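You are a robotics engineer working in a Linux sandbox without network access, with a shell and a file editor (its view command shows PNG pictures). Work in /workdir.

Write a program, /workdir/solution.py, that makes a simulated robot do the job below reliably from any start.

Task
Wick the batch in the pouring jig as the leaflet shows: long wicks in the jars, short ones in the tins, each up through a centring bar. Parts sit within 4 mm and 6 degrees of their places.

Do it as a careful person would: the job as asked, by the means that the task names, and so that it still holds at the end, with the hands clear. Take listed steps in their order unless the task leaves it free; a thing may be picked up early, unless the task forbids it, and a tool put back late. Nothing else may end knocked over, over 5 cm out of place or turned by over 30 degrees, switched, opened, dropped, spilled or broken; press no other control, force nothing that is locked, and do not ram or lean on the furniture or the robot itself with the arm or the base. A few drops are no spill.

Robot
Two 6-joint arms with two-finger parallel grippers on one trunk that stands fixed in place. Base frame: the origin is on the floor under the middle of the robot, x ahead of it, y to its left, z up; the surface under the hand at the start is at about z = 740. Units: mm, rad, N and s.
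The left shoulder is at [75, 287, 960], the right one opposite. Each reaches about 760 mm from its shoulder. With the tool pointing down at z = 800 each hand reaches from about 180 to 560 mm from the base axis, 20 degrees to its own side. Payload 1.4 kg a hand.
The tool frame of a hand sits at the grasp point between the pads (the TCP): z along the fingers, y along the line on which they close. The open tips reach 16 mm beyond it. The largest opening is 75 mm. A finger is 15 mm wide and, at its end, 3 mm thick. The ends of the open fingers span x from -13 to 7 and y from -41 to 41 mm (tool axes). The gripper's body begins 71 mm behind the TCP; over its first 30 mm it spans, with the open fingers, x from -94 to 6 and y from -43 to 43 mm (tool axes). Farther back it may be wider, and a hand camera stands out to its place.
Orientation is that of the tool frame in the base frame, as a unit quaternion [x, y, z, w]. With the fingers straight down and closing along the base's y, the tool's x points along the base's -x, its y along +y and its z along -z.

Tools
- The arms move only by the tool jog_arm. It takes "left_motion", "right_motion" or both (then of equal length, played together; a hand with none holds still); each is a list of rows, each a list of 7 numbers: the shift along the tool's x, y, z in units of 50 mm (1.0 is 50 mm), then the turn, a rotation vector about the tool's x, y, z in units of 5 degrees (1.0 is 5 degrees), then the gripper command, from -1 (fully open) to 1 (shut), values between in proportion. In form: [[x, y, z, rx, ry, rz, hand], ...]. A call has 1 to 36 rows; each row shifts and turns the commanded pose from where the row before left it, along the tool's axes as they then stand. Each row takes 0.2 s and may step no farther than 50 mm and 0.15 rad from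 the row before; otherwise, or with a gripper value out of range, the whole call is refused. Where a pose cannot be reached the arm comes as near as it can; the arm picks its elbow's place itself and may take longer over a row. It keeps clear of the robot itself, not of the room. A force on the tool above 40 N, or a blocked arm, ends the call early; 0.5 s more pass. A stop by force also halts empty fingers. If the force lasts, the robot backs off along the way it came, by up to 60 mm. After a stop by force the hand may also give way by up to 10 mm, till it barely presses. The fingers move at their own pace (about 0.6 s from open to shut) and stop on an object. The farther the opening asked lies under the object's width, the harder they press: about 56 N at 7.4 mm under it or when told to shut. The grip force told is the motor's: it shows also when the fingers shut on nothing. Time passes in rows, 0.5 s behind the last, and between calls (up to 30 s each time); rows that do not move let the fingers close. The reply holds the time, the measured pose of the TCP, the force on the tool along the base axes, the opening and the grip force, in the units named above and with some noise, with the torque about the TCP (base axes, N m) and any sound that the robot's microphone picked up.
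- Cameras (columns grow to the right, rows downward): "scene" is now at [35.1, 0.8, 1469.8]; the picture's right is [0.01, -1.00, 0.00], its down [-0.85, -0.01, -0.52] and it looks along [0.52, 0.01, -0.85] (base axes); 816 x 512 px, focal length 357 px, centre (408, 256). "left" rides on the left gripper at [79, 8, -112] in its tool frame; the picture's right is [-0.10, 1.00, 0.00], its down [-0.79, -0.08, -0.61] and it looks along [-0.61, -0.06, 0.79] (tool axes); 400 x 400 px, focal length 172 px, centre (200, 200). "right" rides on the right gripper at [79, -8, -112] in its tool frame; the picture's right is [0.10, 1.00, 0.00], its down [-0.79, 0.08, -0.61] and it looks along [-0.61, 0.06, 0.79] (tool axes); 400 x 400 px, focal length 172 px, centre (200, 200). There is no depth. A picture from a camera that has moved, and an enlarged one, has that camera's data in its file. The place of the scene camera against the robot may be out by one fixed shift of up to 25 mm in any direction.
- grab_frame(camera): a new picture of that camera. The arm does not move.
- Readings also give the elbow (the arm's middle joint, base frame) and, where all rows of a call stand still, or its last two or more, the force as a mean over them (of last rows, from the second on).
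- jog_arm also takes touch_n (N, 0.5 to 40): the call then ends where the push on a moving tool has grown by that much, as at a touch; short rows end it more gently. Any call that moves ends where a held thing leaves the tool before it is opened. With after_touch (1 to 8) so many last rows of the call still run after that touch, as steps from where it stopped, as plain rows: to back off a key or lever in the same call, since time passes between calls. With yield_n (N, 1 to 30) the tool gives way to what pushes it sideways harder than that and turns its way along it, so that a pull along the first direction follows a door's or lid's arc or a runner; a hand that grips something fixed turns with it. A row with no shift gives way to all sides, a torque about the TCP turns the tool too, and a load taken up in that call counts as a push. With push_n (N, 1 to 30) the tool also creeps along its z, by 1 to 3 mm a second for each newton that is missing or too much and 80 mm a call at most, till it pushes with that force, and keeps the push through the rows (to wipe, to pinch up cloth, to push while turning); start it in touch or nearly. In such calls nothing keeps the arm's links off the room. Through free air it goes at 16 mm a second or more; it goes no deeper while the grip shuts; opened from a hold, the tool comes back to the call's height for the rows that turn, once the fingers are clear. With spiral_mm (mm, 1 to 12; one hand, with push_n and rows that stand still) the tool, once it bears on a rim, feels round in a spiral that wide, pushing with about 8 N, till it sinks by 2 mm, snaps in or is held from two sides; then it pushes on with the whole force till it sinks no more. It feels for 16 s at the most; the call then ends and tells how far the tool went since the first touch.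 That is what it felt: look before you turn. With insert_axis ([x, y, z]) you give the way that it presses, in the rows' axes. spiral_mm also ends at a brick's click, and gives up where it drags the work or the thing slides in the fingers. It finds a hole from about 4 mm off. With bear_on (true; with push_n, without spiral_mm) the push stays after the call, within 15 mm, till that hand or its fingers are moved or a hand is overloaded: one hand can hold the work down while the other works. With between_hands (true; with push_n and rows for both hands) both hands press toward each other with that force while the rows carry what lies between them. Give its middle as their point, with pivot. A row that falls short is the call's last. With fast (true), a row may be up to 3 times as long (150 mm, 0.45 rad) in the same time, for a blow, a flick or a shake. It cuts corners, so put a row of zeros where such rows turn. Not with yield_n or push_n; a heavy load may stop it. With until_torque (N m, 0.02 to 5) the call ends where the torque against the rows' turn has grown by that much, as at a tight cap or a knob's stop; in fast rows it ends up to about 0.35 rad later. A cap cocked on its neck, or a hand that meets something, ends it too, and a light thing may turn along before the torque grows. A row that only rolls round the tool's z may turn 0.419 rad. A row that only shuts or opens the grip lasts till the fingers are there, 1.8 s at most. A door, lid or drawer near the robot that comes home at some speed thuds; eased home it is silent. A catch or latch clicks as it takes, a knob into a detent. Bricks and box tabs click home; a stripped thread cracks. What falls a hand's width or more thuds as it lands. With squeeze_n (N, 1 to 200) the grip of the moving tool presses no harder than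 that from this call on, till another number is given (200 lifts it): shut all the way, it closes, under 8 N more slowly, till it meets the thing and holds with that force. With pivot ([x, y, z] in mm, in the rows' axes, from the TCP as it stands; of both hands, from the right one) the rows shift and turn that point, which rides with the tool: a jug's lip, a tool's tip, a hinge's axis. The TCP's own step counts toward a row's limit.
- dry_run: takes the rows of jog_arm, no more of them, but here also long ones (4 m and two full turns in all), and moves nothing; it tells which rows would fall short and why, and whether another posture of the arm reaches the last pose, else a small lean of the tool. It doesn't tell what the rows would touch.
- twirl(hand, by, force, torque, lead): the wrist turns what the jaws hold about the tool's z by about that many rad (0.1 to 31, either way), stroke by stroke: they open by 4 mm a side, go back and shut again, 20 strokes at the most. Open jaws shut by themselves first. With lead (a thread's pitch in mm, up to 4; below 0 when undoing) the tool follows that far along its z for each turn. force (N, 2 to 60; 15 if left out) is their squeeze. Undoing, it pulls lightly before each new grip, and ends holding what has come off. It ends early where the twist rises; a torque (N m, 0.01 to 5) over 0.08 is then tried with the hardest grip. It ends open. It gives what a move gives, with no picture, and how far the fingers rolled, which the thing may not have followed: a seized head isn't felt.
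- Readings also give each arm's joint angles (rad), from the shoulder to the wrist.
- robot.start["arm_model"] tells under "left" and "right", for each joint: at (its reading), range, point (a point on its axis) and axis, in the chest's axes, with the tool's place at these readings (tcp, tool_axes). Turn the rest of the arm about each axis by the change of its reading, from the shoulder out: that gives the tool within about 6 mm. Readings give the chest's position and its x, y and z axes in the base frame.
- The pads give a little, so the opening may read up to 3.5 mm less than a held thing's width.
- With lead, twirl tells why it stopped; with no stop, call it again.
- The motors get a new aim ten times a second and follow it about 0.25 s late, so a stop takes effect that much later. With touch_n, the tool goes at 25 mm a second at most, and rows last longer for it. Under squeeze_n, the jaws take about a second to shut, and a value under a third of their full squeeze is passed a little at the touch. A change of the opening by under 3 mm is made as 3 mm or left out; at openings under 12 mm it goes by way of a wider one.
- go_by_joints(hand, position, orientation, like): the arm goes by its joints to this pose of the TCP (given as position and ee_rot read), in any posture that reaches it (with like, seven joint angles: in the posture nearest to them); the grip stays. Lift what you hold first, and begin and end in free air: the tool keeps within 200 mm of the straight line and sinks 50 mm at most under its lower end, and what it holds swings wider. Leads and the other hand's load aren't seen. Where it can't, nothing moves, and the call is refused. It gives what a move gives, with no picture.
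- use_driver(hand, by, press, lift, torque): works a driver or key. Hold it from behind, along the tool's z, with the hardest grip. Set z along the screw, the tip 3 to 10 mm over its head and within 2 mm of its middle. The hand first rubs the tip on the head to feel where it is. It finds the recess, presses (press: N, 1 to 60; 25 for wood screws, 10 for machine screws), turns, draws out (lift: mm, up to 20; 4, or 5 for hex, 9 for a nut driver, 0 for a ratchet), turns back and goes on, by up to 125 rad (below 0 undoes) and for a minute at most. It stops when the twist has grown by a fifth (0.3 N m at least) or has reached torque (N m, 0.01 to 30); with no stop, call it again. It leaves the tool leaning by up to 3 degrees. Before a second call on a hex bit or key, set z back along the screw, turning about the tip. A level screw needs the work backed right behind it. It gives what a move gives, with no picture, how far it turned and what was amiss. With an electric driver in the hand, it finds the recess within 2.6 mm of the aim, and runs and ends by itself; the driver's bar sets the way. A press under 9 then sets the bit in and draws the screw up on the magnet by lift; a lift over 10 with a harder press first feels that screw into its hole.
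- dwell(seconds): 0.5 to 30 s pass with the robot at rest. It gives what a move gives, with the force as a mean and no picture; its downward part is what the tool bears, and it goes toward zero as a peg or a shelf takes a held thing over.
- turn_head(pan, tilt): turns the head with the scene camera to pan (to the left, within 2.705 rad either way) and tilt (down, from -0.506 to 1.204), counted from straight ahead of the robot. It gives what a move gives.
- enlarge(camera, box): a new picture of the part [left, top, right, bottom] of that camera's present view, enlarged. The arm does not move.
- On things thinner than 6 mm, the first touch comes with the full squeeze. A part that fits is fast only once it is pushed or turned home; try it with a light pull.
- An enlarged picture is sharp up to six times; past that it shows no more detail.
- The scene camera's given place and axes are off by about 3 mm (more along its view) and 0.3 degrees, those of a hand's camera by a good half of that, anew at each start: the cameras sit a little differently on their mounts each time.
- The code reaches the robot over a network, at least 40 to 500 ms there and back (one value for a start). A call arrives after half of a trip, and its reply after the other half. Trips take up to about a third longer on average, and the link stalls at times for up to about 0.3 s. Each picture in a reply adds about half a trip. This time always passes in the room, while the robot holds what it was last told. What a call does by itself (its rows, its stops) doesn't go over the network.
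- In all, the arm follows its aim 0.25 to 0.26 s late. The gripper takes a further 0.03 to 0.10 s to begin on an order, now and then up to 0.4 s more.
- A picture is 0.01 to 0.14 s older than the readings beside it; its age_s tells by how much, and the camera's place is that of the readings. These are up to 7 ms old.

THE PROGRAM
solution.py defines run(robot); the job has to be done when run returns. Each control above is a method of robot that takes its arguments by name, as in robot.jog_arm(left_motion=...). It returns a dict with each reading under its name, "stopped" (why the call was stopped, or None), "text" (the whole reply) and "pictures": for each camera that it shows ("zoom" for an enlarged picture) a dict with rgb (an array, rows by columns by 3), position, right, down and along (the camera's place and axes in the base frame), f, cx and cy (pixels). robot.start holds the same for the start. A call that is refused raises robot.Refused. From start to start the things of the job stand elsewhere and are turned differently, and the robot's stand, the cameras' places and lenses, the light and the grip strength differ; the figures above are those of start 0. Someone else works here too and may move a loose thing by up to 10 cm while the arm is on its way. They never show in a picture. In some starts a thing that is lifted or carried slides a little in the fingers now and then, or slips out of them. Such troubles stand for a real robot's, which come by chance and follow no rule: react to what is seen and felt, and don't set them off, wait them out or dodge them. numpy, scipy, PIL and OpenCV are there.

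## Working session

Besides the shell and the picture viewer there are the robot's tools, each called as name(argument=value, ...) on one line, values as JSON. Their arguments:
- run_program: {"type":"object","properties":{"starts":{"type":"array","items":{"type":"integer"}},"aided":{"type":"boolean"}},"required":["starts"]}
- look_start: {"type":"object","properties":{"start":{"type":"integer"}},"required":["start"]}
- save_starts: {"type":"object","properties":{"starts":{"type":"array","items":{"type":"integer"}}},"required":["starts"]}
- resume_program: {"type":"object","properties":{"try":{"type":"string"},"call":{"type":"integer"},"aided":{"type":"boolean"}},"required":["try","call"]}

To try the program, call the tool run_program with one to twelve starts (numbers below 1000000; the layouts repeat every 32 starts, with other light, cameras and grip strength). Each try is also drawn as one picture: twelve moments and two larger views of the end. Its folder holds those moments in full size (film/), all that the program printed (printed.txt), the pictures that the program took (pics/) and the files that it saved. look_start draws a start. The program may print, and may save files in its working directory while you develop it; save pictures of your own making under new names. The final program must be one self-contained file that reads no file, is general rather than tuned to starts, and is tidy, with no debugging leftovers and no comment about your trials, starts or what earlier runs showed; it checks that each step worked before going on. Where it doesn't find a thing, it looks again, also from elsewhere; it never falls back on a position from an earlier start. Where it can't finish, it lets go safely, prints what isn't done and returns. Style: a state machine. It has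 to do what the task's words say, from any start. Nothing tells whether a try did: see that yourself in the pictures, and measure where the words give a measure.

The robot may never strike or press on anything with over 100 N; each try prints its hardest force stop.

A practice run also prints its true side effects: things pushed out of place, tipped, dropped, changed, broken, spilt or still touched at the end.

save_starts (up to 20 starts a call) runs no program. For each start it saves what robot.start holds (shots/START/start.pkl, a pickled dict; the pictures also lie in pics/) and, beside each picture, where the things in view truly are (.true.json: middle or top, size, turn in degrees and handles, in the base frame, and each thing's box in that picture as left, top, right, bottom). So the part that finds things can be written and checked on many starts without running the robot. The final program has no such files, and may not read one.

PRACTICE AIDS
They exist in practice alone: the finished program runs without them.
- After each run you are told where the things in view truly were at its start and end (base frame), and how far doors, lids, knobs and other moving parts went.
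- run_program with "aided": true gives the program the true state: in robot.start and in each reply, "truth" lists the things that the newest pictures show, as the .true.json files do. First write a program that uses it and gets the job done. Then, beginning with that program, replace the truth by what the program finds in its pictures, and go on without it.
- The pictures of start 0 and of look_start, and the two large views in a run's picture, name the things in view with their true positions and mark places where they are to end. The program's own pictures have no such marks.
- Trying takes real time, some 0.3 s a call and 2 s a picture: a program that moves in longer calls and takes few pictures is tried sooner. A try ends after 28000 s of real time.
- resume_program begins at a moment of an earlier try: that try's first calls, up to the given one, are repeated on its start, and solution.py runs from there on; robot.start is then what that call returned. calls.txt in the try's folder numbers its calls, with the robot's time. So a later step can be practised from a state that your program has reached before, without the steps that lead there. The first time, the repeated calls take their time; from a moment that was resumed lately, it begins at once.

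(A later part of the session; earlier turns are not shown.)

```bash
cd /workdir; cat src/60_job.py
```

```text
# --------------------------------------------------------------------------------------
# The job
# --------------------------------------------------------------------------------------

STEPS = ((TIN, (1, 3)), (JAR, (0, 2, 4)), (SHORT_WICK, (1, 3)), (LONG_WICK, (0, 2, 4)),
         (BAR, (1, 3)), (BAR, (0, 2, 4)))
HIGH = TABLE + 155
DETOUR = 6.0
THREAD_AIMS = (-0.5, -3.0, 2.2, -0.5, -5.0)
MOST_PICKS, MOST_SETBACKS = 40, 12


def layer(kind):
    """Where in a pocket's stack a part of this kind comes."""
    return 0 if kind in VESSELS else 1 if kind in WICKS else 2


def width(kind, by_ends):
    return 2 * (VESSEL_RADIUS if kind in VESSELS else STEM_RADIUS if kind in WICKS else HALF[BAR][not by_ends])


def in_fingers(kind, tool, pose):
    """Covariances of a step of a held part: as it was gripped, and after sliding in the fingers."""
    lever = np.cross(np.eye(3), pose[:3, 3] - tool[:3, 3]).T
    to_step = np.block([[np.eye(3), lever], [np.zeros((3, 3)), np.eye(3)]]) @ np.kron(np.eye(2), tool[:3, :3])
    firm = spread(0.3, 0.4, 0.1, 0.7, 1.0, 0) if kind in WICKS else spread(0.6, 0.6, 0.4, 0.7, 1.0, 1.0)
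    return (to_step @ firm @ to_step.T,
            to_step @ spread(2, 0.8, 2, 2, 7, 2) @ to_step.T + spread(0, 0, 5, 0, 0, 0))


def sits_well(part, seat):
    """Whether the part is in its seat, with something to spare. A wick is centred later by its bar."""
    off = np.linalg.norm(part.position + part.top - seat.position - seat.top) / 2
    askew = abs(wrap(heading(part.pose) - heading(seat.pose), np.pi)) * (part.kind == BAR)
    if part.kind in WICKS:
        return lean(part.pose) < np.radians(9)
    return off < 3.5 and max(lean(part.pose), askew) < np.radians(4.5)


class State(enum.Enum):
    SURVEY, CALIBRATE, CHOOSE, APPROACH, GRASP, CARRY, THREAD, SET_DOWN, CHECK, FINISH, DONE = range(11)


class Job:
    """The state machine. Each state does its part, checks it and names the next state."""

    def __init__(self, robot):
        self.robot = robot
        self.arms = [Arm(robot, 'left'), Arm(robot, 'right')]
        self.jig, self.loose, self.stacks, self.astray = None, [], [[] for _ in range(5)], {}
        self.head_fix, self.head_view, self.failed = frame(), None, []
        self.around, self.cloth = np.zeros((0, 3)), np.zeros((0, 3))
        self.calibrated, self.picks, self.setbacks, self.tries = False, 0, 0, 0
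        self.part = self.take = self.put = self.target = self.pocket = self.hold = self.firm_hold = None

    def run(self):
        state = State.SURVEY
        while state is not State.DONE:
            try:
                state = getattr(self, state.name.lower())()
            except self.robot.Refused as refusal:
                state = State.DONE if state is State.FINISH else self.setback(f'a call was refused: {refusal}')
        for kind, pockets in STEPS:
            for pocket in self.lacking(kind, pockets):
                print(f'Not done: pocket {pocket + 1} has no {kind} in place')

    # What is known of the table

    @property
    def things(self):
        return [self.jig, *self.loose, *itertools.chain(*self.stacks)]

    @property
    def arm(self):
        return self.take.arm

    @property
    def stack(self):
        return [] if self.pocket is None else self.stacks[self.pocket]

    @property
    def wick(self):
        """The wick that the part in hand is to be threaded on."""
        return self.stack[1] if self.part.kind == BAR and self.stack else None

    def obstacles(self, *apart_from, also=()):
        shift = np.mean([arm.errors[12:15] for arm in self.arms], 0)
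        return Obstacles([thing for thing in [*self.things, *also] if thing not in apart_from],
                         np.vstack([self.around, PLATE + shift]), self.failed)

    def seat(self, kind, pocket):
        """The part as it should end in this pocket."""
        vessel = TIN if pocket % 2 else JAR
        height = SEAT + (0, FLOOR, HEIGHT[vessel] - LUG)[layer(kind)]
        return Thing(kind, self.jig.pose @ frame([0, PITCH * (2 - pocket), height]))

    def seats(self, last):
        """All parts as they should end, up to those of this kind."""
        return [self.seat(kind, pocket) for kind, pockets in STEPS for pocket in pockets if layer(kind) <= layer(last)]

    def cornered(self):
        """The loose parts that are much easier to take now than when the jig has been filled."""
        for part in self.loose:
            if part not in self.astray and footprint_gap(part, self.jig) < 100:
                sooner = [other for other in self.loose if layer(other.kind) < layer(part.kind)]
                later = least_cost(grasps(part, self.arms, self.obstacles(part, *sooner, also=self.seats(part.kind))))
                if later > 2 * DETOUR and later > least_cost(grasps(part, self.arms, self.obstacles(part))) + 1.5 * DETOUR:
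                    yield part

    def missing(self, kind):
        return COUNT[kind] - sum(thing.kind == kind for thing in self.things)

    def lacking(self, kind, pockets):
        return [pocket for pocket in pockets if len(self.stacks[pocket]) <= layer(kind)]

    def next_step(self):
        """The kind of part that the leaflet asks for next, and the pockets that still lack it."""
        for kind, pockets in STEPS:
            if self.lacking(kind, pockets):
                return kind, self.lacking(kind, pockets)
        return None, []

    # Looking

    def turn_head(self, pan):
        self.robot.turn_head(pan=float(pan), tilt=1.0)
        self.head_view = View([self.robot.grab_frame(camera='scene')['pictures']['scene']])
        self.head_view.tone -= colour_cast(self.head_view)

    def seek_jig(self):
        """Look round for the jig and face it squarely. Gives the view that shows it, if any."""
        for pan in (0.0, 0.7, -0.7):
            self.turn_head(pan)
            guess = guess_jig(self.head_view)
            if guess is not None:
                self.turn_head(heading(guess.pose))
                view = self.look_from_head(guess)
                given, self.jig = view.pose, find_jig(view)
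                if self.jig is not None:
                    self.head_fix = view.pose @ inverse(given)
                    return view
        return None

    def look_from_head(self, jig, columns=3, rows=2):
        """A view of the table round the jig from the head, pasted from enlarged tiles."""
        pixels = self.head_view.project(carry(jig.pose, grid([-260, 310], [-520, 500], [0, 100])))
        low, high = np.maximum(pixels.min(0), 0), np.minimum(pixels.max(0), self.head_view.grain.shape[::-1])
        size = (high - low - 6) / (columns, rows)
        tiles = [self.robot.enlarge(camera='scene', box=np.r_[corner, corner + size + 6].tolist())['pictures']['zoom']
                 for corner in low + size * grid(range(columns), range(rows))]
        view = View(tiles)
        view.pose = self.head_fix @ view.pose
        view.tone -= colour_cast(view)
        return view

    def watch_part(self, close=True):
        """Look at the part from the hand. False if it or one of its neighbours has been moved."""
        part, before = self.part, self.part.position
        view = self.arm.look(carry(part.pose, skin(part.kind)))
        belief = spread(2, 2, 2, 3, 3, 3 * (part.kind == BAR)) if part in self.astray else on_table(part.kind, 3)
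        return (self.arm.locate(view, self.things, {part: belief}) and np.linalg.norm(part.position - before) < 9
                and (sighting(view, part, self.things) or 0.0) > (0.55 if close else 0.4)
                and not any(gone(view, thing, self.things) for thing in self.loose))

    def watch_load(self, *also):
        """Look from the hand: where it is, and how the part sits in it. False if the part is lost."""
        arm, part = self.arm, self.part
        part.pose = arm.pose @ self.hold
        view = arm.look(np.vstack([carry(thing.pose, skin(thing.kind)) for thing in (part, *also)]))
        arm.locate(view, self.things, screens=[part])
        part.pose = arm.pose @ self.firm_hold
        if refit(view, part, self.things, *in_fingers(part.kind, arm.pose, part.pose)):
            self.firm_hold = inverse(arm.pose) @ part.pose
        self.hold = inverse(arm.pose) @ part.pose
        return self.gripping()

    def watch_placed(self):
        """Look from the hand at the part that it has set down. False if the part doesn't show there."""
        arm, part = self.arm, self.part
        part.pose = self.target.pose
        view = arm.look(carry(part.pose, skin(part.kind)))
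        arm.locate(view, self.things, screens=[part])
        if self.pocket is None:
            refit(view, part, self.things, on_table(part.kind, 2), on_table(part.kind, 8))
        elif part.kind in WICKS:
            return find_tip(view, part, self.things)
        else:
            yaw = 3 * (part.kind == BAR)
            refit(view, part, self.things, spread(1, 1, 1, 1, 1, yaw), spread(4, 4, 4, 6, 6, 2 * yaw))
        if self.wick:
            self.wick.pose = frame(self.wick.position, swing(UP, unit(part.top - self.wick.position)))
            top = HEIGHT[self.wick.kind]
            self.tip_note = stem_share(view, self.wick, [*self.things, part], top - 22, top - 4, 2.5)
            if (self.tip_note or 0.0) < 0.75:
                return False
        return sighted(view, part, self.things)

    def vantages(self, arm, point):
        """Poses of the hand over this point, with its camera at different sides."""
        now = heading(arm.pose @ frame(rotation=DOWN))
        for side in np.radians([70, -70, 140, -140, 30, -30]):
            poses = (frame(np.r_[point[:2], HIGH], hand_axes(now + side, tilt)) for tilt in np.radians([0, 12, 24, 36]))
            yield from itertools.islice((pose for pose in poses if arm.leeway(pose) > 0.05), 1)

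    # Moving

    def park(self, arm):
        if arm.aim is not None and not arm.parked:
            arm.travel(arm.pose_at(PARKED), HIGH, 45)
        if arm.aim is None or not arm.parked:
            arm.go_by_joints(PARKED)

    def grasp_now(self):
        """The chosen grasp, on the part as it is now believed to stand."""
        azimuth = self.take.azimuth
        if self.part.kind == BAR:
            azimuth += wrap(heading(self.part.pose) - azimuth, np.pi / 2)
        return grasp_pose(self.part, azimuth, self.take.style)

    def gripping(self):
        wanted = width(self.part.kind, self.take.style.by_ends)
        return max(wanted - 4, 0.7) < self.arm.opening < wanted + 2.5

    def entry(self):
        """How high over its place the part is when it is about to enter it."""
        if self.pocket is None:
            return 0.0
        below = self.stack[-1] if self.stack else self.jig
        return below.top[2] - self.target.position[2] - LUG * (self.part.kind == BAR)

    def put_now(self, rise=0.0, at=None):
        """The tool's pose that has the part, as it sits in the hand, upright over its place."""
        axes = hand_axes(self.put.azimuth, self.put.style.tilt)
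        axes = swing(axes @ self.hold[:3, 2], UP) @ axes
        if self.part.kind == BAR:
            axes = turn('z', wrap(heading(self.target.pose) - heading(axes @ self.hold[:3, :3]), np.pi)) @ axes
        place = self.target.position if at is None else np.r_[at[:2], self.target.position[2]]
        return frame(place + rise * UP - axes @ self.hold[:3, 3], axes)

    def lower(self, rise, slack, pace, at=None):
        """Let the part down to this height over its place. False if it stays higher than the slack allows."""
        goal = self.put_now(rise, at)
        return self.arm.glide(goal, pace, learn=False) and self.arm.miss(goal, self.hold[:3, 3])[2] > -slack

    # When a step fails

    def setback(self, reason):
        """Start again from a look at the whole table; a part in hand is dealt with first."""
        if self.hold is not None:
            if self.gripping() and self.tries < len(THREAD_AIMS) + 3:
                return self.try_again(reason)
            reason = reason if self.gripping() else f'the {self.part.kind} has left the fingers'
            self.let_go(self.take.opening)
        print('Setback:', reason)
        self.setbacks += 1
        return State.SURVEY if self.setbacks < MOST_SETBACKS else State.FINISH

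    def try_again(self, reason):
        """Bring the part in hand to its place anew, and after some tries to a free place instead."""
        print('Trying again:', reason)
        self.tries += 1
        if self.tries == len(THREAD_AIMS):
            self.put_aside()
        return State.CARRY

    def put_aside(self):
        key = (self.arm.name, self.take.style)
        places = stopovers(self.part.kind, self.cloth, [self.arm], self.obstacles())
        places = [(place, there[key]) for place, there in places if key in there]
        if places:
            self.target, self.put = min(places, key=lambda entry: entry[1].cost)
            self.pocket = None

    def let_go(self, opening):
        self.hold, self.part.pinched = None, False
        self.arm.work_fingers(opening)

    # States

    def survey(self):
        for arm in self.arms:
            self.park(arm)
        view = self.seek_jig() if self.jig is None else self.look_from_head(self.jig)
        if view is None:
            return self.setback('the jig is not in view')
        self.loose = list(self.astray)
        for part in find_parts(view, self.things):
            self.loose += [part] * (self.missing(part.kind) > 0)
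        if not self.calibrated:
            self.around, self.cloth = surroundings(view, self.things, heading(self.jig.pose))
        return State.CHOOSE if self.calibrated else State.CALIBRATE

    def calibrate(self):
        """Let each hand see the jig from a few sides, to learn where it really is."""
        for arm in self.arms:
            located = 0
            for back, aside, azimuth, tilt in ((50, 70, -20, 0), (70, 20, -50, 28), (30, 120, 15, 22), (60, 60, -75, 5)):
                x, y = self.jig.position[:2] + (-back, arm.side * aside)
                axes = hand_axes(np.radians(arm.side * azimuth), np.radians(tilt))
                pose = arm.within_reach(frame([x, y, HIGH + 25], axes))
                if arm.leeway(pose) > 0.05 and arm.travel(pose, HIGH + 25, 45):
                    view = arm.look(carry(arm.pose, grid([0], [-50, 50], [-20, 20])))
                    if arm.mount is arm.given_mount:
                        arm.centre_camera(view)
                    located += arm.locate(view, self.things)
            self.park(arm)
            if not located:
                return self.setback(f'the {arm.name} hand does not see the jig')
        self.calibrated = True
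        return State.CHOOSE

    def choose(self):
        """Pick the next part, its pocket and the grasp; by way of a free place if that is safer."""
        kind, pockets = self.next_step()
        if kind is None or self.picks == MOST_PICKS:
            return State.FINISH
        parts = [part for part in self.loose if part.kind == kind]
        for part in itertools.islice(self.cornered(), 1):
            parts = [part]
        for part, pocket in self.astray.items():
            kind, parts, pockets = part.kind, [part], [pocket]
        if not parts:
            return self.setback(f'no {kind} is in view')
        takes = {part: grasps(part, self.arms, self.obstacles(part)) for part in parts}
        puts = {pocket: grasps(self.seat(kind, pocket), self.arms,
                               self.obstacles(*self.astray, *self.stacks[pocket] * (kind == BAR)), True)
                for pocket in pockets if parts[0].kind == kind}
        best, self.part, self.pocket = np.inf, parts[0], None
        if puts:
            ways = [[pair_up(takes[part], puts[pocket]) for pocket in pockets] for part in parts]
            costs = np.array([[way[0] for way in row] for row in ways])
            row, column = min(zip(*linear_sum_assignment(np.minimum(costs, 30))), key=lambda cell: costs[cell])
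            self.part, self.pocket, self.target = parts[row], pockets[column], self.seat(kind, pockets[column])
            best, self.take, self.put = ways[row][column]
        onward = puts.get(self.pocket)
        if best > DETOUR + least_cost(takes[self.part]) + (least_cost(onward) if onward else 0):
            later = self.obstacles(self.part, also=[] if onward else self.seats(self.part.kind))
            for place, there in stopovers(self.part.kind, self.cloth, self.arms, later):
                cost, take, put = pair_up(takes[self.part], there)
                cost += DETOUR + (pair_up(there, onward)[0] if onward else least_cost(there))
                if cost < best:
                    best, self.take, self.put, self.target, self.pocket = cost, take, put, place, None
        self.picks += 1
        return State.APPROACH if np.isfinite(best) else self.setback(f'no hand can take the {self.part.kind}')

    def approach(self):
        arm = self.arm
        for other in self.arms:
            if other is not arm:
                self.park(other)
        arm.set_opening(self.take.opening)
        if not arm.travel(self.grasp_now(), HIGH, 45):
            return self.setback('the arm was stopped on its way')
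        if not (self.watch_part(close=False) and arm.glide(hover_pose(self.part, self.grasp_now()), 25)
                and self.watch_part()):
            return self.setback(f'the {self.part.kind} or a thing near it is not where it was')
        return State.GRASP

    def grasp(self):
        arm, part, take = self.arm, self.part, self.take
        room = min(take.gap, (take.opening - width(part.kind, take.style.by_ends)) / 2)
        across, pinch = np.clip(room / 4, 0.6, 1.5), 8 * UP
        over = shifted(hover_pose(part, self.grasp_now()), -12 * UP)
        if not (arm.glide(over, 10) and arm.settle(over, pinch, across, 3)
                and arm.glide(self.grasp_now(), 10, learn=False) and self.watch_part()
                and arm.settle(self.grasp_now(), pinch, 1.5)):
            self.failed.append(self.grasp_now())
            return self.setback(f'the {part.kind} is not between the fingers')
        arm.work_fingers(0, 10.0 if part.kind in WICKS else 25.0)
        hold = inverse(arm.pose) @ part.pose
        hold[1, 3] -= carry(hold, (inverse(part.pose) @ arm.pose)[2, 3] * UP)[1]
        if not self.gripping():
            self.let_go(take.opening)
            self.failed.append(self.grasp_now())
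            return self.setback(f'the fingers missed the {part.kind}')
        self.loose.remove(part)
        self.astray.pop(part, None)
        self.hold, self.firm_hold, self.tries, part.pinched = hold, hold, 0, True
        return State.CARRY

    def carry(self):
        """Lift the part and bring it over its place; a bar stops aside, to leave the wick in view."""
        arm, part = self.arm, self.part
        if not (arm.glide(shifted(arm.pose, 25 * UP), 10) and self.watch_load()):
            return self.setback(f'the {part.kind} did not come up')
        obstacles, load = self.obstacles(), faces(carry(self.hold, skin(part.kind)))
        opening, goal = round(arm.opening), self.put_now(self.entry() + 15)
        if self.wick:
            along = self.jig.pose[:3, 1]
            goal = shifted(goal, 28 * along * (-1 if along @ (goal @ arm.mount - goal)[:3, 3] > 0 else 1))
        height = HIGH + HEIGHT[part.kind]
        while height > max(arm.pose[2, 3], goal[2, 3], TABLE) and all(
                obstacles.near(pose[:3, 3]).gap(pose, opening, load) > 15 for pose in arm.route(goal, height - 8, 12)):
            height -= 8
        if not (arm.travel(goal, height, 25) and self.watch_load(self.target)):
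            return self.setback('the arm was stopped on its way')
        if self.wick:
            return State.THREAD
        entry = self.entry()
        if not (arm.glide(self.put_now(entry + 7), 15) and self.watch_load(self.target)
                and arm.settle(self.put_now(entry + 4), self.hold[:3, 3], 2.0 if part.kind in WICKS else 0.7)):
            return self.setback(f'the {part.kind} is not over its place')
        return State.SET_DOWN

    def thread(self):
        """Bring the bar's hole down over the wick's tip. Each new try aims a little nearer or farther."""
        arm, wick = self.arm, self.wick
        seen = Thing(wick.kind, wick.pose)
        found = find_tip(arm.view, seen, [thing for thing in self.things if thing is not wick] + [self.part])
        self.tip_note = found, seen.top - wick.top
        if found:
            wick.pose = seen.pose
        sight = unit((wick.top - (self.put_now() @ arm.mount)[:3, 3]) * [1, 1, 0])
        aim, entry = wick.top + THREAD_AIMS[self.tries % len(THREAD_AIMS)] * sight, self.entry()
        if not (arm.glide(self.put_now(entry + 7, aim), 15) and self.watch_load(self.target)
                and arm.settle(self.put_now(entry + 4, aim), self.hold[:3, 3], 0.7)):
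            return self.setback('the bar is not over the wick')
        if not (self.lower(entry - 5, 3.5, 3, aim) and self.lower(entry - 12, 6, 4, aim)):
            return self.setback('the bar did not go over the wick')
        return State.SET_DOWN

    def set_down(self):
        arm, part = self.arm, self.part
        if self.stack and not (self.lower(10, 8, 8) and self.watch_load(self.target)
                               and arm.settle(self.put_now(7 if self.wick else 5), self.hold[:3, 3], 0.7, 2.0)):
            return self.setback(f'the {part.kind} was caught on its way down')
        if not self.lower(-2.0, 6, 3):
            return self.setback(f'the {part.kind} did not come down into its place')
        self.let_go(self.put.opening)
        return State.CHECK

    def check(self):
        """Draw the hand back and see that the part is where it should be, from other sides if need be."""
        arm, part = self.arm, self.part
        arm.glide(hover_pose(max([self.target, *self.stack], key=lambda thing: thing.top[2]), arm.pose), 10)
        vantages = itertools.islice(self.vantages(arm, self.target.position), 3)
        seen = self.watch_placed()
        while not (seen and sits_well(part, self.target) or self.pocket is None and seen):
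            pose = next(vantages, None)
            if pose is None:
                break
            seen = arm.travel(pose, HIGH, 45) and self.watch_placed()
        if not seen:
            return self.setback(f'the {part.kind} does not show at its place')
        if self.pocket is not None and sits_well(part, self.target):
            self.stack.append(part)
            return State.CHOOSE
        self.loose.append(part)
        if self.pocket is not None:
            print(f'Trying again: the {part.kind} sits badly')
            self.astray[part] = self.pocket
        return State.CHOOSE

    def finish(self):
        for arm in self.arms:
            self.park(arm)
        self.look_from_head(self.jig)
        return State.DONE


def run(robot):
    Job(robot).run()
```

```bash
cd /workdir; cat harness.py dev.py ed.py; cat t22.py t23.py plansim.py pics.py
```

```text
# ---------------- development harness ----------------
import pickle as _pk, time as _time, traceback as _tb, os as _os, sys as _sys, io as _io, signal as _sig, faulthandler as _fh, builtins as _bi
np.set_printoptions(precision=1, suppress=True, linewidth=220)
_U = np.r_[1, 1, 1, 57.3, 57.3, 57.3]
_NAME = {'amber jar': JAR, 'low tin': TIN, 'long wick': LONG_WICK, 'short wick': SHORT_WICK, 'centring bar': BAR}
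class _G: said = collections.Counter(); n = 0; truth = None; t = 0; job = None; view = None; hook = None; force = None; snaps = []; big = {}; t0 = 0; loc = ''; log = None
class _Dog(BaseException): pass
def _say(*a):
    s = ' '.join(str(x) for x in a)
    if _G.log: _G.log.write(s + '\n'); _G.log.flush()
    else: _bi.print(s)
def print(*a):
    _say('>>> #%d' % _G.n, *a)
    s = ' '.join(map(str, a)); _G.said[s[:14]] += 1
    if _G.log and _G.said[s[:14]] <= (1 if s.startswith('Not done') else 5): _bi.print('#%d' % _G.n, s[-400:], flush=True)
def _bite(*a): raise _Dog('watchdog')
def _arm_dog(on):
    try: _sig.setitimer(_sig.ITIMER_PROF, 100 if on else 0)
    except Exception: pass
    try: _fh.dump_traceback_later(300, exit=True, file=_sys.__stderr__) if on else _fh.cancel_dump_traceback_later()
    except Exception: pass
class _Recorder:
    def __init__(s, robot): s._r, s.start, s.Refused, s.log = robot, robot.start, robot.Refused, []
    def __getattr__(s, name):
        def call(**kw):
            _G.n += 1
            if _G.n > 2200 or _time.time() - _G.t0 > 2700: raise _Dog('too long')
            _arm_dog(False)
            try: r = getattr(s._r, name)(**kw)
            except s.Refused as e:
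                s.log.append((name, kw, str(e))); print('REFUSED', name, e); raise
            finally: _arm_dog(True)
            d = dict(r); d['pictures'] = {k: {a: (cv2.imencode('.png', b, [16, 1])[1] if a == 'rgb' else b) for a, b in p.items()} for k, p in (r.get('pictures') or {}).items()}
            s.log.append((name, kw, d))
            if r.get('truth'): _G.truth = r['truth']
            _G.t = r.get('t', _G.t)
            if 'left_force' in r: _G.force = r
            if r.get('stopped'): print('STOPPED', r['stopped'])
            extra = [l for l in r['text'].split('\n') if name == 'jog_arm' and not l.startswith(('t:', 'left', 'right', 'chest', 'head', 'truth'))]
            if extra: _say('TEXT', extra)
            return r
        return call
class _Snap(_pk.Pickler):
    def persistent_id(s, o):
        if isinstance(o, _Recorder): return 'robot'
        if isinstance(o, View): return 'view'
        if isinstance(o, np.ndarray) and o.size > 1000: _G.big[id(o)] = o; return ('big', id(o))
        if isinstance(o, type) and o.__name__ in ('Thing', 'Arm', 'Grasp', 'Job', 'State', 'Style', 'Plan'): return ('class', o.__name__)
def _snap(what):
    try: f = _io.BytesIO(); _Snap(f).dump(_G.job); _G.snaps.append((_G.n, what, f.getvalue()))
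    except Exception as e: _G.snaps.append((_G.n, what, repr(e)))
def _true(part):
    """truth of the part relative to the believed pose (world shifted onto the true jig)"""
    if not _G.truth or _G.job.jig is None: return ''
    j = _G.job.jig.position; M = frame([385 + 50 * round((j[0] - 385) / 50), 20 + 50 * round((j[1] - 20) / 50), 740]) @ inverse(_G.job.jig.pose)
    c = carry(M, (part.position + part.top) / 2); L = [t for t in _G.truth if _NAME.get(t['name']) == part.kind]
    if not L: return 'true: unseen'
    t = min(L, key=lambda t: np.linalg.norm(c - t['centre']))
    return 'true-est %s tilt %s/%.1f' % (t['centre'] - c, t['tilt'], np.degrees(lean(part.pose))) + (' yaw %.1f' % np.degrees(wrap(np.radians(t['yaw']) - heading(M @ part.pose), np.pi)) if part.kind == BAR else '')
def _wrap(cls, name, after):
    f = getattr(cls, name, None)
    if f is None: return
    def g(self, *a, **k):
        p0 = self.pose if cls is Arm else None; n0 = _G.n
        if cls is Job: _snap(name)
        r = f(self, *a, **k)
        try: after(self, r, p0, n0, *a, **k)
        except Exception: _say('log error', _tb.format_exc())
        return r
    setattr(cls, name, g)
def _seen(what):
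    def f(job, r, p0, n0, *a, **k):
        p = job.part; v = _G.view; s = sighting(v, p, job.things)
        x = ''
        if what == 'load': x = 'hold %s axis %s open %.1f' % (job.hold[:3, 3], job.hold[:3, 2] * 57.3, job.arm.opening) + ' fits %.2f/%.2f' % getattr(p, 'fits', (0, 0))
        if what == 'check': x = 'off %s top %s' % (step_between(job.target.pose, p.pose) * _U, p.top - job.target.top) + ' fits %.2f/%.2f' % getattr(p, 'fits', (0, 0)) + ' tip %s' % (job.wick and getattr(job, 'tip_note', ''),)
        _say('  #%d %s %s s=%s loc %s | %s %s' % (_G.n, what, getattr(r, 'name', r), s and round(s, 2), _G.loc, x, _true(p)))
        if _G.hook: _G.hook(what, job, v)
    return f
def _loc(arm, r, p0, n0, view, *a, **k):
    _G.view = view; _G.loc = step_between(p0, arm.pose) * _U if r else 'FAILED'
    if not _G.job.calibrated: _say('  #%d cal' % _G.n, arm.name, _G.loc)
_wrap(Arm, 'locate', _loc)
_wrap(Arm, 'settle', lambda arm, r, p0, n0, goal, point, *a, **k: _say('  #%d settle %s n=%d from %s to %s' % (_G.n, r, _G.n - n0, carry(p0, point) - carry(goal, point), step_between(goal @ frame(point), arm.pose @ frame(point)) * _U)))
_wrap(Arm, 'glide', lambda arm, r, p0, n0, goal, *a, **k: _G.job.hold is not None and 'learn' in k and _say('  #%d glide %s F %s' % (_G.n, step_between(goal @ frame(_G.job.hold[:3, 3]), arm.pose @ frame(_G.job.hold[:3, 3])) * _U, np.array(_G.force[arm.name + '_force']))))
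_wrap(Job, 'watch_part', _seen('part')); _wrap(Job, 'watch_load', _seen('load')); _wrap(Job, 'watch_placed', _seen('check'))
_wrap(Job, 'survey', lambda job, r, *a: _say('#%d SURVEY' % _G.n, dict(collections.Counter(t.kind for t in job.loose)), [len(s) for s in job.stacks]))
def _chosen(job, r, *a):
    if r is State.APPROACH:
        t, p = job.take, job.put
        _say('#%d t=%.0f CHOOSE %s at %s -> %s %s tilt %.0f az %.0f/%.0f%s open %d gap %.0f/%.0f' % (_G.n, _G.t, job.part.kind, job.part.position[:2], job.pocket if job.pocket is not None else job.target.position, t.arm.name, np.degrees(t.style.tilt), np.degrees(wrap(t.azimuth)), np.degrees(wrap(p.azimuth)), ' ENDS' * t.style.by_ends + ' SLIDE' * (t.style.slide != 0), t.opening, t.gap, p.gap))
_wrap(Job, 'choose', _chosen)
_wrap(Job, 'thread', lambda job, r, *a: job.wick and _say('  tip', getattr(job, 'tip_note', ''), _true(job.wick)))
for _n in ('approach', 'grasp', 'carry', 'check', 'set_down', 'finish', 'calibrate', 'inspect', 'search', 'review'): _wrap(Job, _n, lambda *a, **k: None)
def run(robot):
    rec = _Recorder(robot); _G.n = 0; _G.t0 = _time.time(); _G.snaps = []; _G.said.clear(); replay = getattr(robot, 'replay', False) is True
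    if not replay: _G.log = open('log.txt', 'w')
    try: _sig.signal(_sig.SIGPROF, _bite)
    except Exception as e: print('no signal watchdog', e)
    try:
        _arm_dog(True)
        _G.job = Job(rec); _G.job.run()
    except (Exception, _Dog): print(_tb.format_exc())
    finally:
        _arm_dog(False)
        print('END t=%.0f real %.0f cpu %.0f' % (_G.t, _time.time() - _G.t0, _time.process_time()))
        if not replay: _pk.dump((robot.start, rec.log, _G.snaps, _G.big), open('rec.pkl', 'wb')); _G.log.close()
from core import *
import json,glob,pickle,time,sys,os
from PIL import Image
np.set_printoptions(precision=2,suppress=True,linewidth=200)
NAME={'amber jar':JAR,'low tin':TIN,'long wick':LONG_WICK,'short wick':SHORT_WICK,'centring bar':BAR}
def loadpic(f):
    f=f[:-4] if f.endswith('.png') else f
    p=json.load(open(f+'.json'))
    for k in ('position','right','down','along'): p[k]=np.array(p[k])
    p['rgb']=np.array(Image.open(f+'.png').convert('RGB')); return p
def rgb(v): return np.clip(np.exp(v.tone)-12,0,255).astype(np.uint8)
def overlay(v,things,scale=1,im=None,col=(0,255,0)):
    if im is None: im=cv2.resize(rgb(v),None,fx=scale,fy=scale,interpolation=cv2.INTER_CUBIC)
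    for t in things:
        for u in v.project(edges(v,t,things)[:,:3])*scale: cv2.circle(im,(int(u[0]),int(u[1])),1,col,-1)
    return im
def crop(v,things,t,half=60,size=400,marks=True):
    c=(t.position+t.top)/2;u=v.project(c);h=half*v.f/v.depth(c);s=size/(2*h)
    A=np.array([[s,0,-s*(u[0]-h-.5)-.5],[0,s,-s*(u[1]-h-.5)-.5]]);im=cv2.warpAffine(rgb(v),A,(size,size),flags=cv2.INTER_CUBIC)
    if marks:
        for th in things:
            for w in (v.project(edges(v,th,things)[:,:3])-u+h)*s:
                if 0<=w[0]<size and 0<=w[1]<size: im[int(w[1]),int(w[0])]=(0,255,0) if th is t else (255,0,255);im[max(int(w[1])-1,0),int(w[0])]=im[int(w[1]),int(w[0])]
    return im
def label(im,s): cv2.putText(im,str(s),(3,14),cv2.FONT_HERSHEY_SIMPLEX,.45,(255,255,255),1);return im
def save(f,ims,cols):
    h=max(i.shape[0] for i in ims);w=max(i.shape[1] for i in ims);cols=min(cols,len(ims))
    W=np.zeros((h*((len(ims)+cols-1)//cols),w*cols,3),np.uint8)
    for k,i in enumerate(ims): W[k//cols*h:k//cols*h+i.shape[0],k%cols*w:k%cols*w+i.shape[1]]=i
    Image.fromarray(W).save(f)
def truth007(s):
    T={}
    for L in json.load(open(f'runs/007_start{s}/truth.json')):
        for t in L or []: T[(t['name'],tuple(t['centre']))]=t
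    return [standing(NAME[t['name']],t['centre'],np.radians(t['yaw'])) for t in T.values() if t['name'] in NAME]
def head007(s): return View([loadpic(f) for f in sorted(glob.glob(f'runs/007_start{s}/pics/*_zoom.png'))])

import io, core as _core
class Refused(Exception): pass
class Replay:
    replay=True; Refused=Refused
    def __init__(s,rec,n=0): s.start,s.log,s.n=rec[0],rec[1],n
    def __getattr__(s,name):
        def call(**kw):
            nm,k,r=s.log[s.n]; assert nm==name,(s.n,nm,name); s.n+=1
            if isinstance(r,str): raise Refused(r)
            return reply(r)
        return call
def reply(r):
    d=dict(r); d['pictures']={k:{a:(cv2.imdecode(b,1) if a=='rgb' else b) for a,b in p.items()} for k,p in r['pictures'].items()}; return d
def record(run): return pickle.load(open(f'runs/{run}/rec.pkl','rb'))
def snapshot(rec,n,what=None):
    """the job as it was on entering the first snapshot at or after call n"""
    n,w,b=next(s for s in rec[2] if s[0]>=n and (what is None or s[1]==what)); R=Replay(rec,n)
    class U(pickle.Unpickler):
        def persistent_load(s,p): return R if p=='robot' else None if p=='view' else rec[3][p[1]] if p[0]=='big' else getattr(_core,p[1])
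    job=U(io.BytesIO(b)).load(); return job,R,w
def pic(rec,n,scale=1):
    """picture of call number n (1-based)"""
    im=next(iter(reply(rec[1][n-1][2])['pictures'].values()))['rgb']
    return label(cv2.resize(im,None,fx=scale,fy=scale,interpolation=cv2.INTER_CUBIC),n)
def truth(rec,n):
    return next(r['truth'] for _,_,r in rec[1][:n][::-1] if not isinstance(r,str) and r.get('truth'))
V='src/20_vision.py'; G='src/10_geometry.py'; F='src/30_find.py'; A='src/40_arm.py'; P='src/50_plan.py'; J='src/60_job.py'; H='harness.py'
def sub(f,a,b,n=1):
    s=open(f).read(); assert s.count(a)>=1,(f,a); open(f,'w').write(s.replace(a,b) if n==0 else s.replace(a,b,n))
def between(f,a,b,new):
    """replace from the start of a up to (not including) b"""
    s=open(f).read(); i=s.index(a); j=s.index(b,i+1) if b else len(s); open(f,'w').write(s[:i]+new+s[j:])
# survey views of runs with the found things: RUN[:n]
from dev import *
ims=[]
for a in sys.argv[1:]:
    run,n=(a+':0').split(':')[:2]; rec=record(run); n=int(n)
    def tiles(n):
        while not (rec[1][n][0]=='enlarge' and rec[1][n][1]['camera']=='scene'): n+=1
        return View([reply(l[2])['pictures']['zoom'] for l in rec[1][n:n+6]])
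    v=tiles(0); g=v.pose; v.tone-=colour_cast(v); jig=find_jig(v); fix=v.pose@inverse(g); known=[jig]
    if n:
        job,R,_=snapshot(rec,n,'survey'); v=tiles(R.n); v.pose=fix@v.pose; v.tone-=colour_cast(v); known=[jig]+sum(job.stacks,[])
    t0=time.time(); F=find_parts(v,known); ar,cl=surroundings(v,F+known,heading(jig.pose))
    print(a,dict(collections.Counter(t.kind for t in F)),colour_cast(tiles(0)),len(ar),ar[:,2].max(),'%.1fs'%(time.time()-t0))
    im=overlay(v,F+known)
    for u in v.project(ar[::3]): cv2.circle(im,(int(u[0]),int(u[1])),2,(255,0,0),-1)
    ims.append(cv2.resize(im,None,fx=800/im.shape[1],fy=800/im.shape[1],interpolation=cv2.INTER_AREA))
save('v/m.png',ims,2)
from dev import *
rec=record(sys.argv[1]); a,b=int(sys.argv[2]),int(sys.argv[3]); ims=[]
for n in range(a,b+1):
    nm,kw,r=rec[1][n-1]
    if isinstance(r,str): print(n,nm,r); continue
    side='left' if 'left' in str(kw)[:30] else 'right'
    s=''
    if 'left_position' in r: s='t=%.1f pos %s open %.1f gf %.0f F %s'%(r['t'],r[side+'_position'],r[side+'_opening'],r[side+'_gripper_force'],r[side+'_force'])
    rows=kw.get(side+'_motion'); 
    print(n,nm,len(rows) if rows else '',s,r.get('stopped') or '')
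    if r.get('truth') and len(sys.argv)>4 and nm=='enlarge': print('     ',[(t['centre'],t['tilt']) for t in r['truth'] if t['name']==sys.argv[4]])
    if nm=='enlarge': ims.append(cv2.resize(pic(rec,n),(400,400),interpolation=cv2.INTER_AREA))
if ims: save('v/m.png',ims,4)
from dev import *
import core
L=pickle.load(open('layouts.pkl','rb'))
class Fake:
    Refused=Refused
    def __init__(s,st): s.start=st
def make(s):
    job=Job(Fake(pickle.load(open('shots/0/start.pkl','rb'))))
    jp,parts,job.around,job.cloth=L[s]; job.jig=Thing(JIG,jp); job.loose=[Thing(k,p) for k,p in parts]; job.calibrated=True
    return job
def sim(s):
    job=make(s); out=[]; t0=time.process_time(); core.print=lambda *a: out.append('!!'+' '.join(map(str,a))); gaps=[]; slow=0
    while True:
        t1=time.process_time(); r=job.choose(); slow=max(slow,time.process_time()-t1)
        if r is not State.APPROACH: break
        t,p,part=job.take,job.put,job.part; g=min(t.gap,p.gap); gaps.append(g)
        note='%s%s'%({JAR:'J',TIN:'T',LONG_WICK:'L',SHORT_WICK:'S',BAR:'B'}[part.kind],'>' if job.pocket is None else job.pocket)
        note+='%s%s%s'%('t%.0f'%np.degrees(t.style.tilt) if abs(t.style.tilt)>0.2 else '','E'*t.style.by_ends+'s'*(t.style.slide!=0),'g%.0f/%.0f'%(t.gap,p.gap) if g<7 else '')
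        out.append(note); part.pose=job.target.pose
        if job.pocket is not None: job.loose.remove(part); job.stack.append(part)
    return '%2d %s | %.0fs max %.0f'%(s,' '.join(out),time.process_time()-t0,slow)
if __name__=='__main__':
    import multiprocessing as mp
    S=list(map(int,sys.argv[1:])) or range(32)
    for r in mp.Pool(2).imap(sim,S): print(r,flush=True)
# pics.py RUN n... : the pictures of these calls
from dev import *
rec=record(sys.argv[1]); a=sys.argv[2:]; size=400
if a[0].startswith('s'): size=int(a[0][1:]); a=a[1:]
ims=[]
for n in map(int,a):
    im=next(iter(reply(rec[1][n-1][2])['pictures'].values()))['rgb']; s=size/im.shape[0]
    ims.append(label(cv2.resize(im,None,fx=s,fy=s,interpolation=cv2.INTER_AREA if s<1 else cv2.INTER_CUBIC),n))
save('v/m.png',ims,1600//size)
```

```bash
cd /workdir; ls runs | grep 019; for r in runs/019_*; do echo == $r; grep '>>>' $r/log.txt | head -14; done
```

```text
019_start13
019_start14
019_start15
019_start17
019_start2
019_start20
019_start23
019_start24
019_start25
019_start26
019_start48
019_start9
== runs/019_start13
>>> #300 Trying again: the long wick was caught on its way down
>>> #322 Trying again: the long wick was caught on its way down
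>>> #641 END t=968 real 1129 cpu 74
== runs/019_start14
>>> #639 END t=879 real 1035 cpu 86
== runs/019_start15
>>> #70 Trying again: the tin did not come down into its place
>>> #714 Trying again: the bar is not over the wick
>>> #751 END t=1025 real 1204 cpu 84
== runs/019_start17
>>> #25 Setback: the right hand does not see the jig
>>> #44 Setback: the right hand does not see the jig
>>> #63 Setback: the right hand does not see the jig
>>> #82 Setback: the right hand does not see the jig
>>> #101 Setback: the right hand does not see the jig
>>> #120 Setback: the right hand does not see the jig
>>> #139 Setback: the right hand does not see the jig
>>> #158 Setback: the right hand does not see the jig
>>> #177 Setback: the right hand does not see the jig
>>> #196 Setback: the right hand does not see the jig
>>> #215 Setback: the right hand does not see the jig
>>> #234 Setback: the right hand does not see the jig
>>> #240 Not done: pocket 2 has no tin in place
>>> #240 Not done: pocket 4 has no tin in place
== runs/019_start2
>>> #558 Setback: the bar or a thing near it is not where it was
>>> #614 Setback: no hand can take the bar
>>> #621 Setback: no hand can take the bar
>>> #627 Setback: no hand can take the bar
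>>> #633 Setback: no hand can take the bar
>>> #639 Setback: no hand can take the bar
>>> #645 Setback: no hand can take the bar
>>> #651 Setback: no hand can take the bar
>>> #657 Setback: no hand can take the bar
>>> #663 Setback: no hand can take the bar
>>> #669 Setback: no hand can take the bar
>>> #675 Setback: no hand can take the bar
>>> #681 Not done: pocket 1 has no bar in place
>>> #681 END t=906 real 1133 cpu 96
== runs/019_start20
>>> #79 Setback: the tin is not between the fingers
>>> #118 Trying again: the tin did not come down into its place
>>> #136 Trying again: the tin did not come down into its place
>>> #579 Trying again: the bar did not come down into its place
>>> #712 Trying again: the bar did not come down into its place
>>> #735 Trying again: the bar did not come down into its place
>>> #768 END t=1067 real 1280 cpu 91
== runs/019_start23
>>> #63 Trying again: the tin did not come down into its place
>>> #465 Trying again: the bar did not go over the wick
>>> #553 Trying again: the bar did not come down into its place
>>> #656 END t=1025 real 1163 cpu 77
== runs/019_start24
>>> #224 Trying again: the jar is not over its place
>>> #688 END t=938 real 1110 cpu 87
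== runs/019_start25
>>> #582 Trying again: the bar did not come down into its place
>>> #606 Trying again: the bar did not come down into its place
>>> #622 Trying again: the bar did not go over the wick
>>> #636 Trying again: the bar did not go over the wick
>>> #675 END t=951 real 1146 cpu 84
== runs/019_start26
>>> #67 Trying again: the tin did not come down into its place
>>> #266 Setback: no short wick is in view
>>> #379 Trying again: the long wick was caught on its way down
>>> #398 Setback: no long wick is in view
>>> #405 Setback: no long wick is in view
>>> #411 Setback: no long wick is in view
>>> #417 Setback: no long wick is in view
>>> #423 Setback: no long wick is in view
>>> #429 Setback: no long wick is in view
>>> #435 Setback: no long wick is in view
>>> #441 Setback: no long wick is in view
>>> #447 Setback: no long wick is in view
>>> #453 Setback: no long wick is in view
>>> #459 Setback: no long wick is in view
== runs/019_start48
>>> #77 Setback: the tin or a thing near it is not where it was
>>> #118 Trying again: the tin is not over its place
>>> #477 Setback: the bar is not between the fingers
>>> #651 Trying again: the bar did not come down into its place
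>>> #730 END t=1286 real 1412 cpu 95
== runs/019_start9
>>> #361 Trying again: the long wick was caught on its way down
>>> #450 Trying again: the bar did not go over the wick
>>> #518 Setback: the bar is not between the fingers
>>> #618 Setback: the bar is not between the fingers
>>> #631 Setback: the bar or a thing near it is not where it was
>>> #644 Setback: the bar or a thing near it is not where it was
>>> #657 Setback: the bar or a thing near it is not where it was
>>> #670 Setback: the bar or a thing near it is not where it was
>>> #683 Setback: the bar or a thing near it is not where it was
>>> #696 Setback: the bar or a thing near it is not where it was
>>> #709 Setback: the bar or a thing near it is not where it was
>>> #722 Setback: the bar or a thing near it is not where it was
>>> #735 Setback: the bar or a thing near it is not where it was
>>> #748 Setback: the bar or a thing near it is not where it was
```

```bash
cd /workdir; show(){ awk -v a=$2 -v b=$3 '{ if (match($0,/#[0-9]+/)) {n=substr($0,RSTART+1,RLENGTH-1)+0}; if (n>=a && n<=b) print substr($0,1,210)}' runs/019_start$1/log.txt; }; echo 25; show 25 548 672; 
```

```text
25
  #549 settle True n=1 from [ 1.2 -2.  -1. ] to [ 0.5 -0.1 -1.6  0.2 -0.3 -0.5]
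  #552 part True s=0.93 loc [ 1.1 -1.   0.5 -0.1  0.1 -0.1] |  true-est [-0.8  1.2 -0. ] tilt 0/0.0 yaw -0.0
  #556 settle True n=4 from [-0.7  1.2 -2.8] to [ 0.5 -0.8  0.3 -0.6  0.1  0.3]
  #560 load True s=0.0 loc [ 0.6  0.5 -0.5  0.1 -0.3  0. ] | hold [11.9  0.1 16.3] axis [-44.1  -0.  -36.6] open 19.5 fits 0.88/1.00 true-est [-1.2  0.9  0.6] tilt 0/0.8 yaw -0.4
  #563 load True s=0.0 loc [ 1.7  1.6 -0.7  0.4  0.  -0.2] | hold [16.7 -0.1 16.3] axis [-48.8   0.3 -30. ] open 19.5 fits 0.68/1.00 true-est [ 0.9 -0.   4.1] tilt 1/8.3 yaw -0.3
  #566 load True s=0.0 loc [ 0.9  0.4 -0.8  0.2 -0.1 -0.1] | hold [16.5 -0.1 16.5] axis [-48.6   0.3 -30.4] open 19.5 fits 1.00/1.00 true-est [-0.1 -0.6  4.3] tilt 7/0.4 yaw 0.1
  #568 settle True n=2 from [-1.1 -2.  -0. ] to [-0.4  0.  -0.2  0.1 -0.4 -0. ]
  #569 glide [-0.5 -1.6  0.8 -0.1 -0.2 -0.2] F [0.2 0.1 1.2]
  #570 glide [ 0.8 -3.6  4.2 -0.6 -0.6 -0.1] F [ 0.1 -1.4  2.3]
  tip (False, array([ 0. , -0.2,  0. ])) true-est [-0.7 -1.2  0.3] tilt 1/0.4
  #571 glide [-1.2 -1.2  0.1 -0.2 -0.2 -0. ] F [ 0.6 -0.2 -0.7]
  #573 load True s=0.0 loc [-0.8 -0.7  0.6 -0.1 -0.2 -0.5] | hold [17.   0.2 15.8] axis [-48.6  -0.1 -30.3] open 19.5 fits 0.76/1.00 true-est [ 0.5 -0.6  4.4] tilt 7/0.1 yaw 0.6
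  #581 settle True n=8 from [-2.5 -1.4  4.1] to [ 0.4 -1.8  0.7 -0.2  0.  -0.4]
  #582 glide [ 2.  -1.5  7.9 -0.6 -0.5  0.2] F [-1.5  0.6  5. ]
>>> #582 Trying again: the bar did not come down into its place
  #585 load True s=0.0 loc [ 0.   0.3 -0.8  0.2 -0.   0.1] | hold [16.8  0.2 15.8] axis [-48.5  -0.  -30.5] open 19.5 fits 0.96/0.96 true-est [ 1.3 -0.8  4.1] tilt 8/0.8 yaw 0.6
  #588 load True s=0.0 loc [ 1.2  0.9 -0.   0.1 -0.   0.1] | hold [17.   0.2 15.9] axis [-48.6  -0.1 -30.4] open 19.5 fits 1.00/1.00 true-est [ 0.7 -0.9  3.7] tilt 7/0.3 yaw -0.2
  #591 load True s=0.0 loc [-1.  -1.6 -0.4  0.2  0.1 -0.4] | hold [16.8  0.2 15.9] axis [-48.5  -0.  -30.5] open 19.5 fits 1.00/0.84 true-est [ 0.2 -0.2  4.3] tilt 7/0.7 yaw 0.3
  #593 settle True n=2 from [-3.1 -3.1  2.1] to [ 0.4 -0.4  0.   0.3  0.2 -0.2]
  #594 glide [-0.5  0.8  0.8  0.1  0.2  0.4] F [ 0.4 -1.1  2.1]
  #595 glide [-0.4  1.2 -0.6  0.4  0.1 -0. ] F [-0.2 -0.4  1. ]
  tip (True, array([ 2. , -0.3, -0. ])) true-est [-0.8  0.1  0.3] tilt 0/1.3
  #596 glide [-1.1  1.1 -0.9  0.4  0.2 -0.1] F [-1.4  0.5  1. ]
  #598 load True s=0.0 loc [ 0.5  0.   0.4  0.1 -0.1 -0.1] | hold [16.7  0.1 16. ] axis [-48.3   0.1 -30.8] open 19.5 fits 0.69/0.93 true-est [ 0.2 -0.6  4.4] tilt 7/0.4 yaw -0.0
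  #605 settle True n=7 from [-0.1  1.6  3.1] to [ 0.1  0.2  0.2 -0.3 -0.3  0.1]
  #606 glide [ 3.3 -4.   7.6 -0.8 -0.9 -0. ] F [-3.3  2.5  2.9]
>>> #606 Trying again: the bar did not come down into its place
  #609 load True s=0.0 loc [-0.6 -0.3 -0.7  0.1  0.  -0.1] | hold [16.6  0.1 15.8] axis [-48.6   0.1 -30.4] open 19.5 fits 0.96/0.96 true-est [ 0.8 -0.5  4.1] tilt 7/0.8 yaw 0.1
  #612 load True s=0.0 loc [ 1.2  1.9 -0.1 -0.  -0.1  0.1] | hold [16.7  0.3 15.9] axis [-48.6  -0.2 -30.3] open 19.5 fits 1.00/1.00 true-est [ 0.4 -1.1  3.6] tilt 7/0.0 yaw 0.6
  #615 load True s=0.0 loc [-1.  -1.2 -0.4  0.1 -0.  -0.4] | hold [16.6 -0.3 16.1] axis [-48.6   0.7 -30.3] open 19.5 fits 0.83/1.00 true-est [-0.3 -0.7  3.5] tilt 7/0.8 yaw -0.3
  #620 settle True n=5 from [-3.7 -3.5  2.8] to [ 0.1  0.6  0.1 -0.9  0.3  0.5]
  #621 glide [-0.6 -0.6  1.   0.1 -0.   0.1] F [-0.3  0.   1.4]
  #622 glide [ 3.7 -2.8  6.3 -0.7 -0.7  0.1] F [-0.4  0.9  2.6]
>>> #622 Trying again: the bar did not go over the wick
  tip (False, array([ 0.6, -2.4, -0. ])) true-est [ 1.2 -1.9 -0.7] tilt 2/1.3
  #625 load True s=0.0 loc [ 0.1  0.2 -0.1  0.1 -0.1 -0. ] | hold [16.4 -0.3 16.2] axis [-48.4   0.7 -30.6] open 19.5 fits 1.00/1.00 true-est [ 0.5 -0.7  4.4] tilt 7/1.2 yaw -0.0
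  #628 load True s=0.0 loc [ 1.2  1.4 -0.1  0.  -0.   0.1] | hold [16.4 -0.3 16.2] axis [-48.5   0.7 -30.6] open 19.5 fits 1.00/0.66 true-est [0.6 0.1 3.5] tilt 7/0.2 yaw -0.3
  #631 load True s=0.0 loc [-0.9 -1.4 -0.4  0.1  0.1 -0.3] | hold [16.4 -0.3 16.2] axis [-48.5   0.7 -30.6] open 19.5 fits 1.00/0.92 true-est [-0.5 -0.4  3.7] tilt 6/0.5 yaw 0.1
  #634 settle True n=3 from [-1.4 -2.3  3.2] to [-0.3  0.  -0.5  0.1  0.5 -0.3]
  #635 glide [-0.1 -2.   2.6  0.1 -0.2 -0. ] F [ 0.  -0.2  1.9]
  #636 glide [ 3.7 -3.8  7.7 -1.  -1.1  0.2] F [0.5 0.1 1.9]
>>> #636 Trying again: the bar did not go over the wick
  tip (True, array([ 9.5,  0.4, -0.6])) true-est [-4.6 -0.9 -0.4] tilt 1/6.7
  #639 load True s=0.0 loc [-0.1  0.2  0.2  0.1 -0.1 -0.1] | hold [16.5 -0.2 16.1] axis [-48.6   0.6 -30.3] open 19.5 fits 1.00/0.98 true-est [ 0.1 -0.6  4. ] tilt 8/1.2 yaw 0.1
  #642 load True s=0.0 loc [1.4 1.2 0.  0.2 0.  0.3] | hold [16.4 -0.3 16.2] axis [-48.5   0.7 -30.5] open 19.5 fits 1.00/0.80 true-est [0.5 0.3 4. ] tilt 7/0.2 yaw -0.5
  #645 load True s=0.0 loc [-1.2 -1.7 -0.6 -0.   0.  -0.4] | hold [16.3 -0.3 16.2] axis [-48.4   0.7 -30.6] open 19.5 fits 1.00/1.00 true-est [-0.1 -0.4  4.3] tilt 7/0.4 yaw -0.3
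  #651 settle True n=6 from [-2.4 -2.5  3.1] to [ 0.3  0.3  0.2  0.1  0.  -0.5]
  #652 glide [-0.8 -1.2 -0.3 -0.  -0.1  0.2] F [ 0.7 -0.6  1.6]
  #653 glide [-0.2 -0.2 -0.   0.1  0.3  0.1] F [0.9 0.5 0. ]
  tip (True, array([-6.8, -1. ,  0.6])) true-est [-2.3 -0.3  0.4] tilt 0/2.7
  #654 glide [ 0.3  0.4 -0.4  0.2  0.2  0.1] F [ 0.4 -0.6  1.4]
  #656 load True s=0.0 loc [ 0.7  0.3  0.5  0.  -0.2 -0.1] | hold [16.3 -0.3 16.2] axis [-48.2   0.6 -31. ] open 19.5 fits 0.72/0.91 true-est [-0.1 -0.3  3.7] tilt 7/0.5 yaw -0.2
  #663 settle True n=7 from [1.2 1.3 3.8] to [ 0.2 -0.6  0.8  0.3 -0.5 -0.3]
  #664 glide [ 0.4  0.3  1.2  0.2 -0.2  0.1] F [-0.2  1.   3.1]
  #668 check True s=0.92 loc [-0.6  0.3 -0.9  0.2  0.1 -0. ] | off [ 0.4  0.8  0.3 -0.1  0.3 -0.2] top [0.5 0.8 0.3] fits 0.92/0.96 tip 1.0 true-est [0.5 0.2 0.2] tilt 0/0.3 yaw 0.2
```

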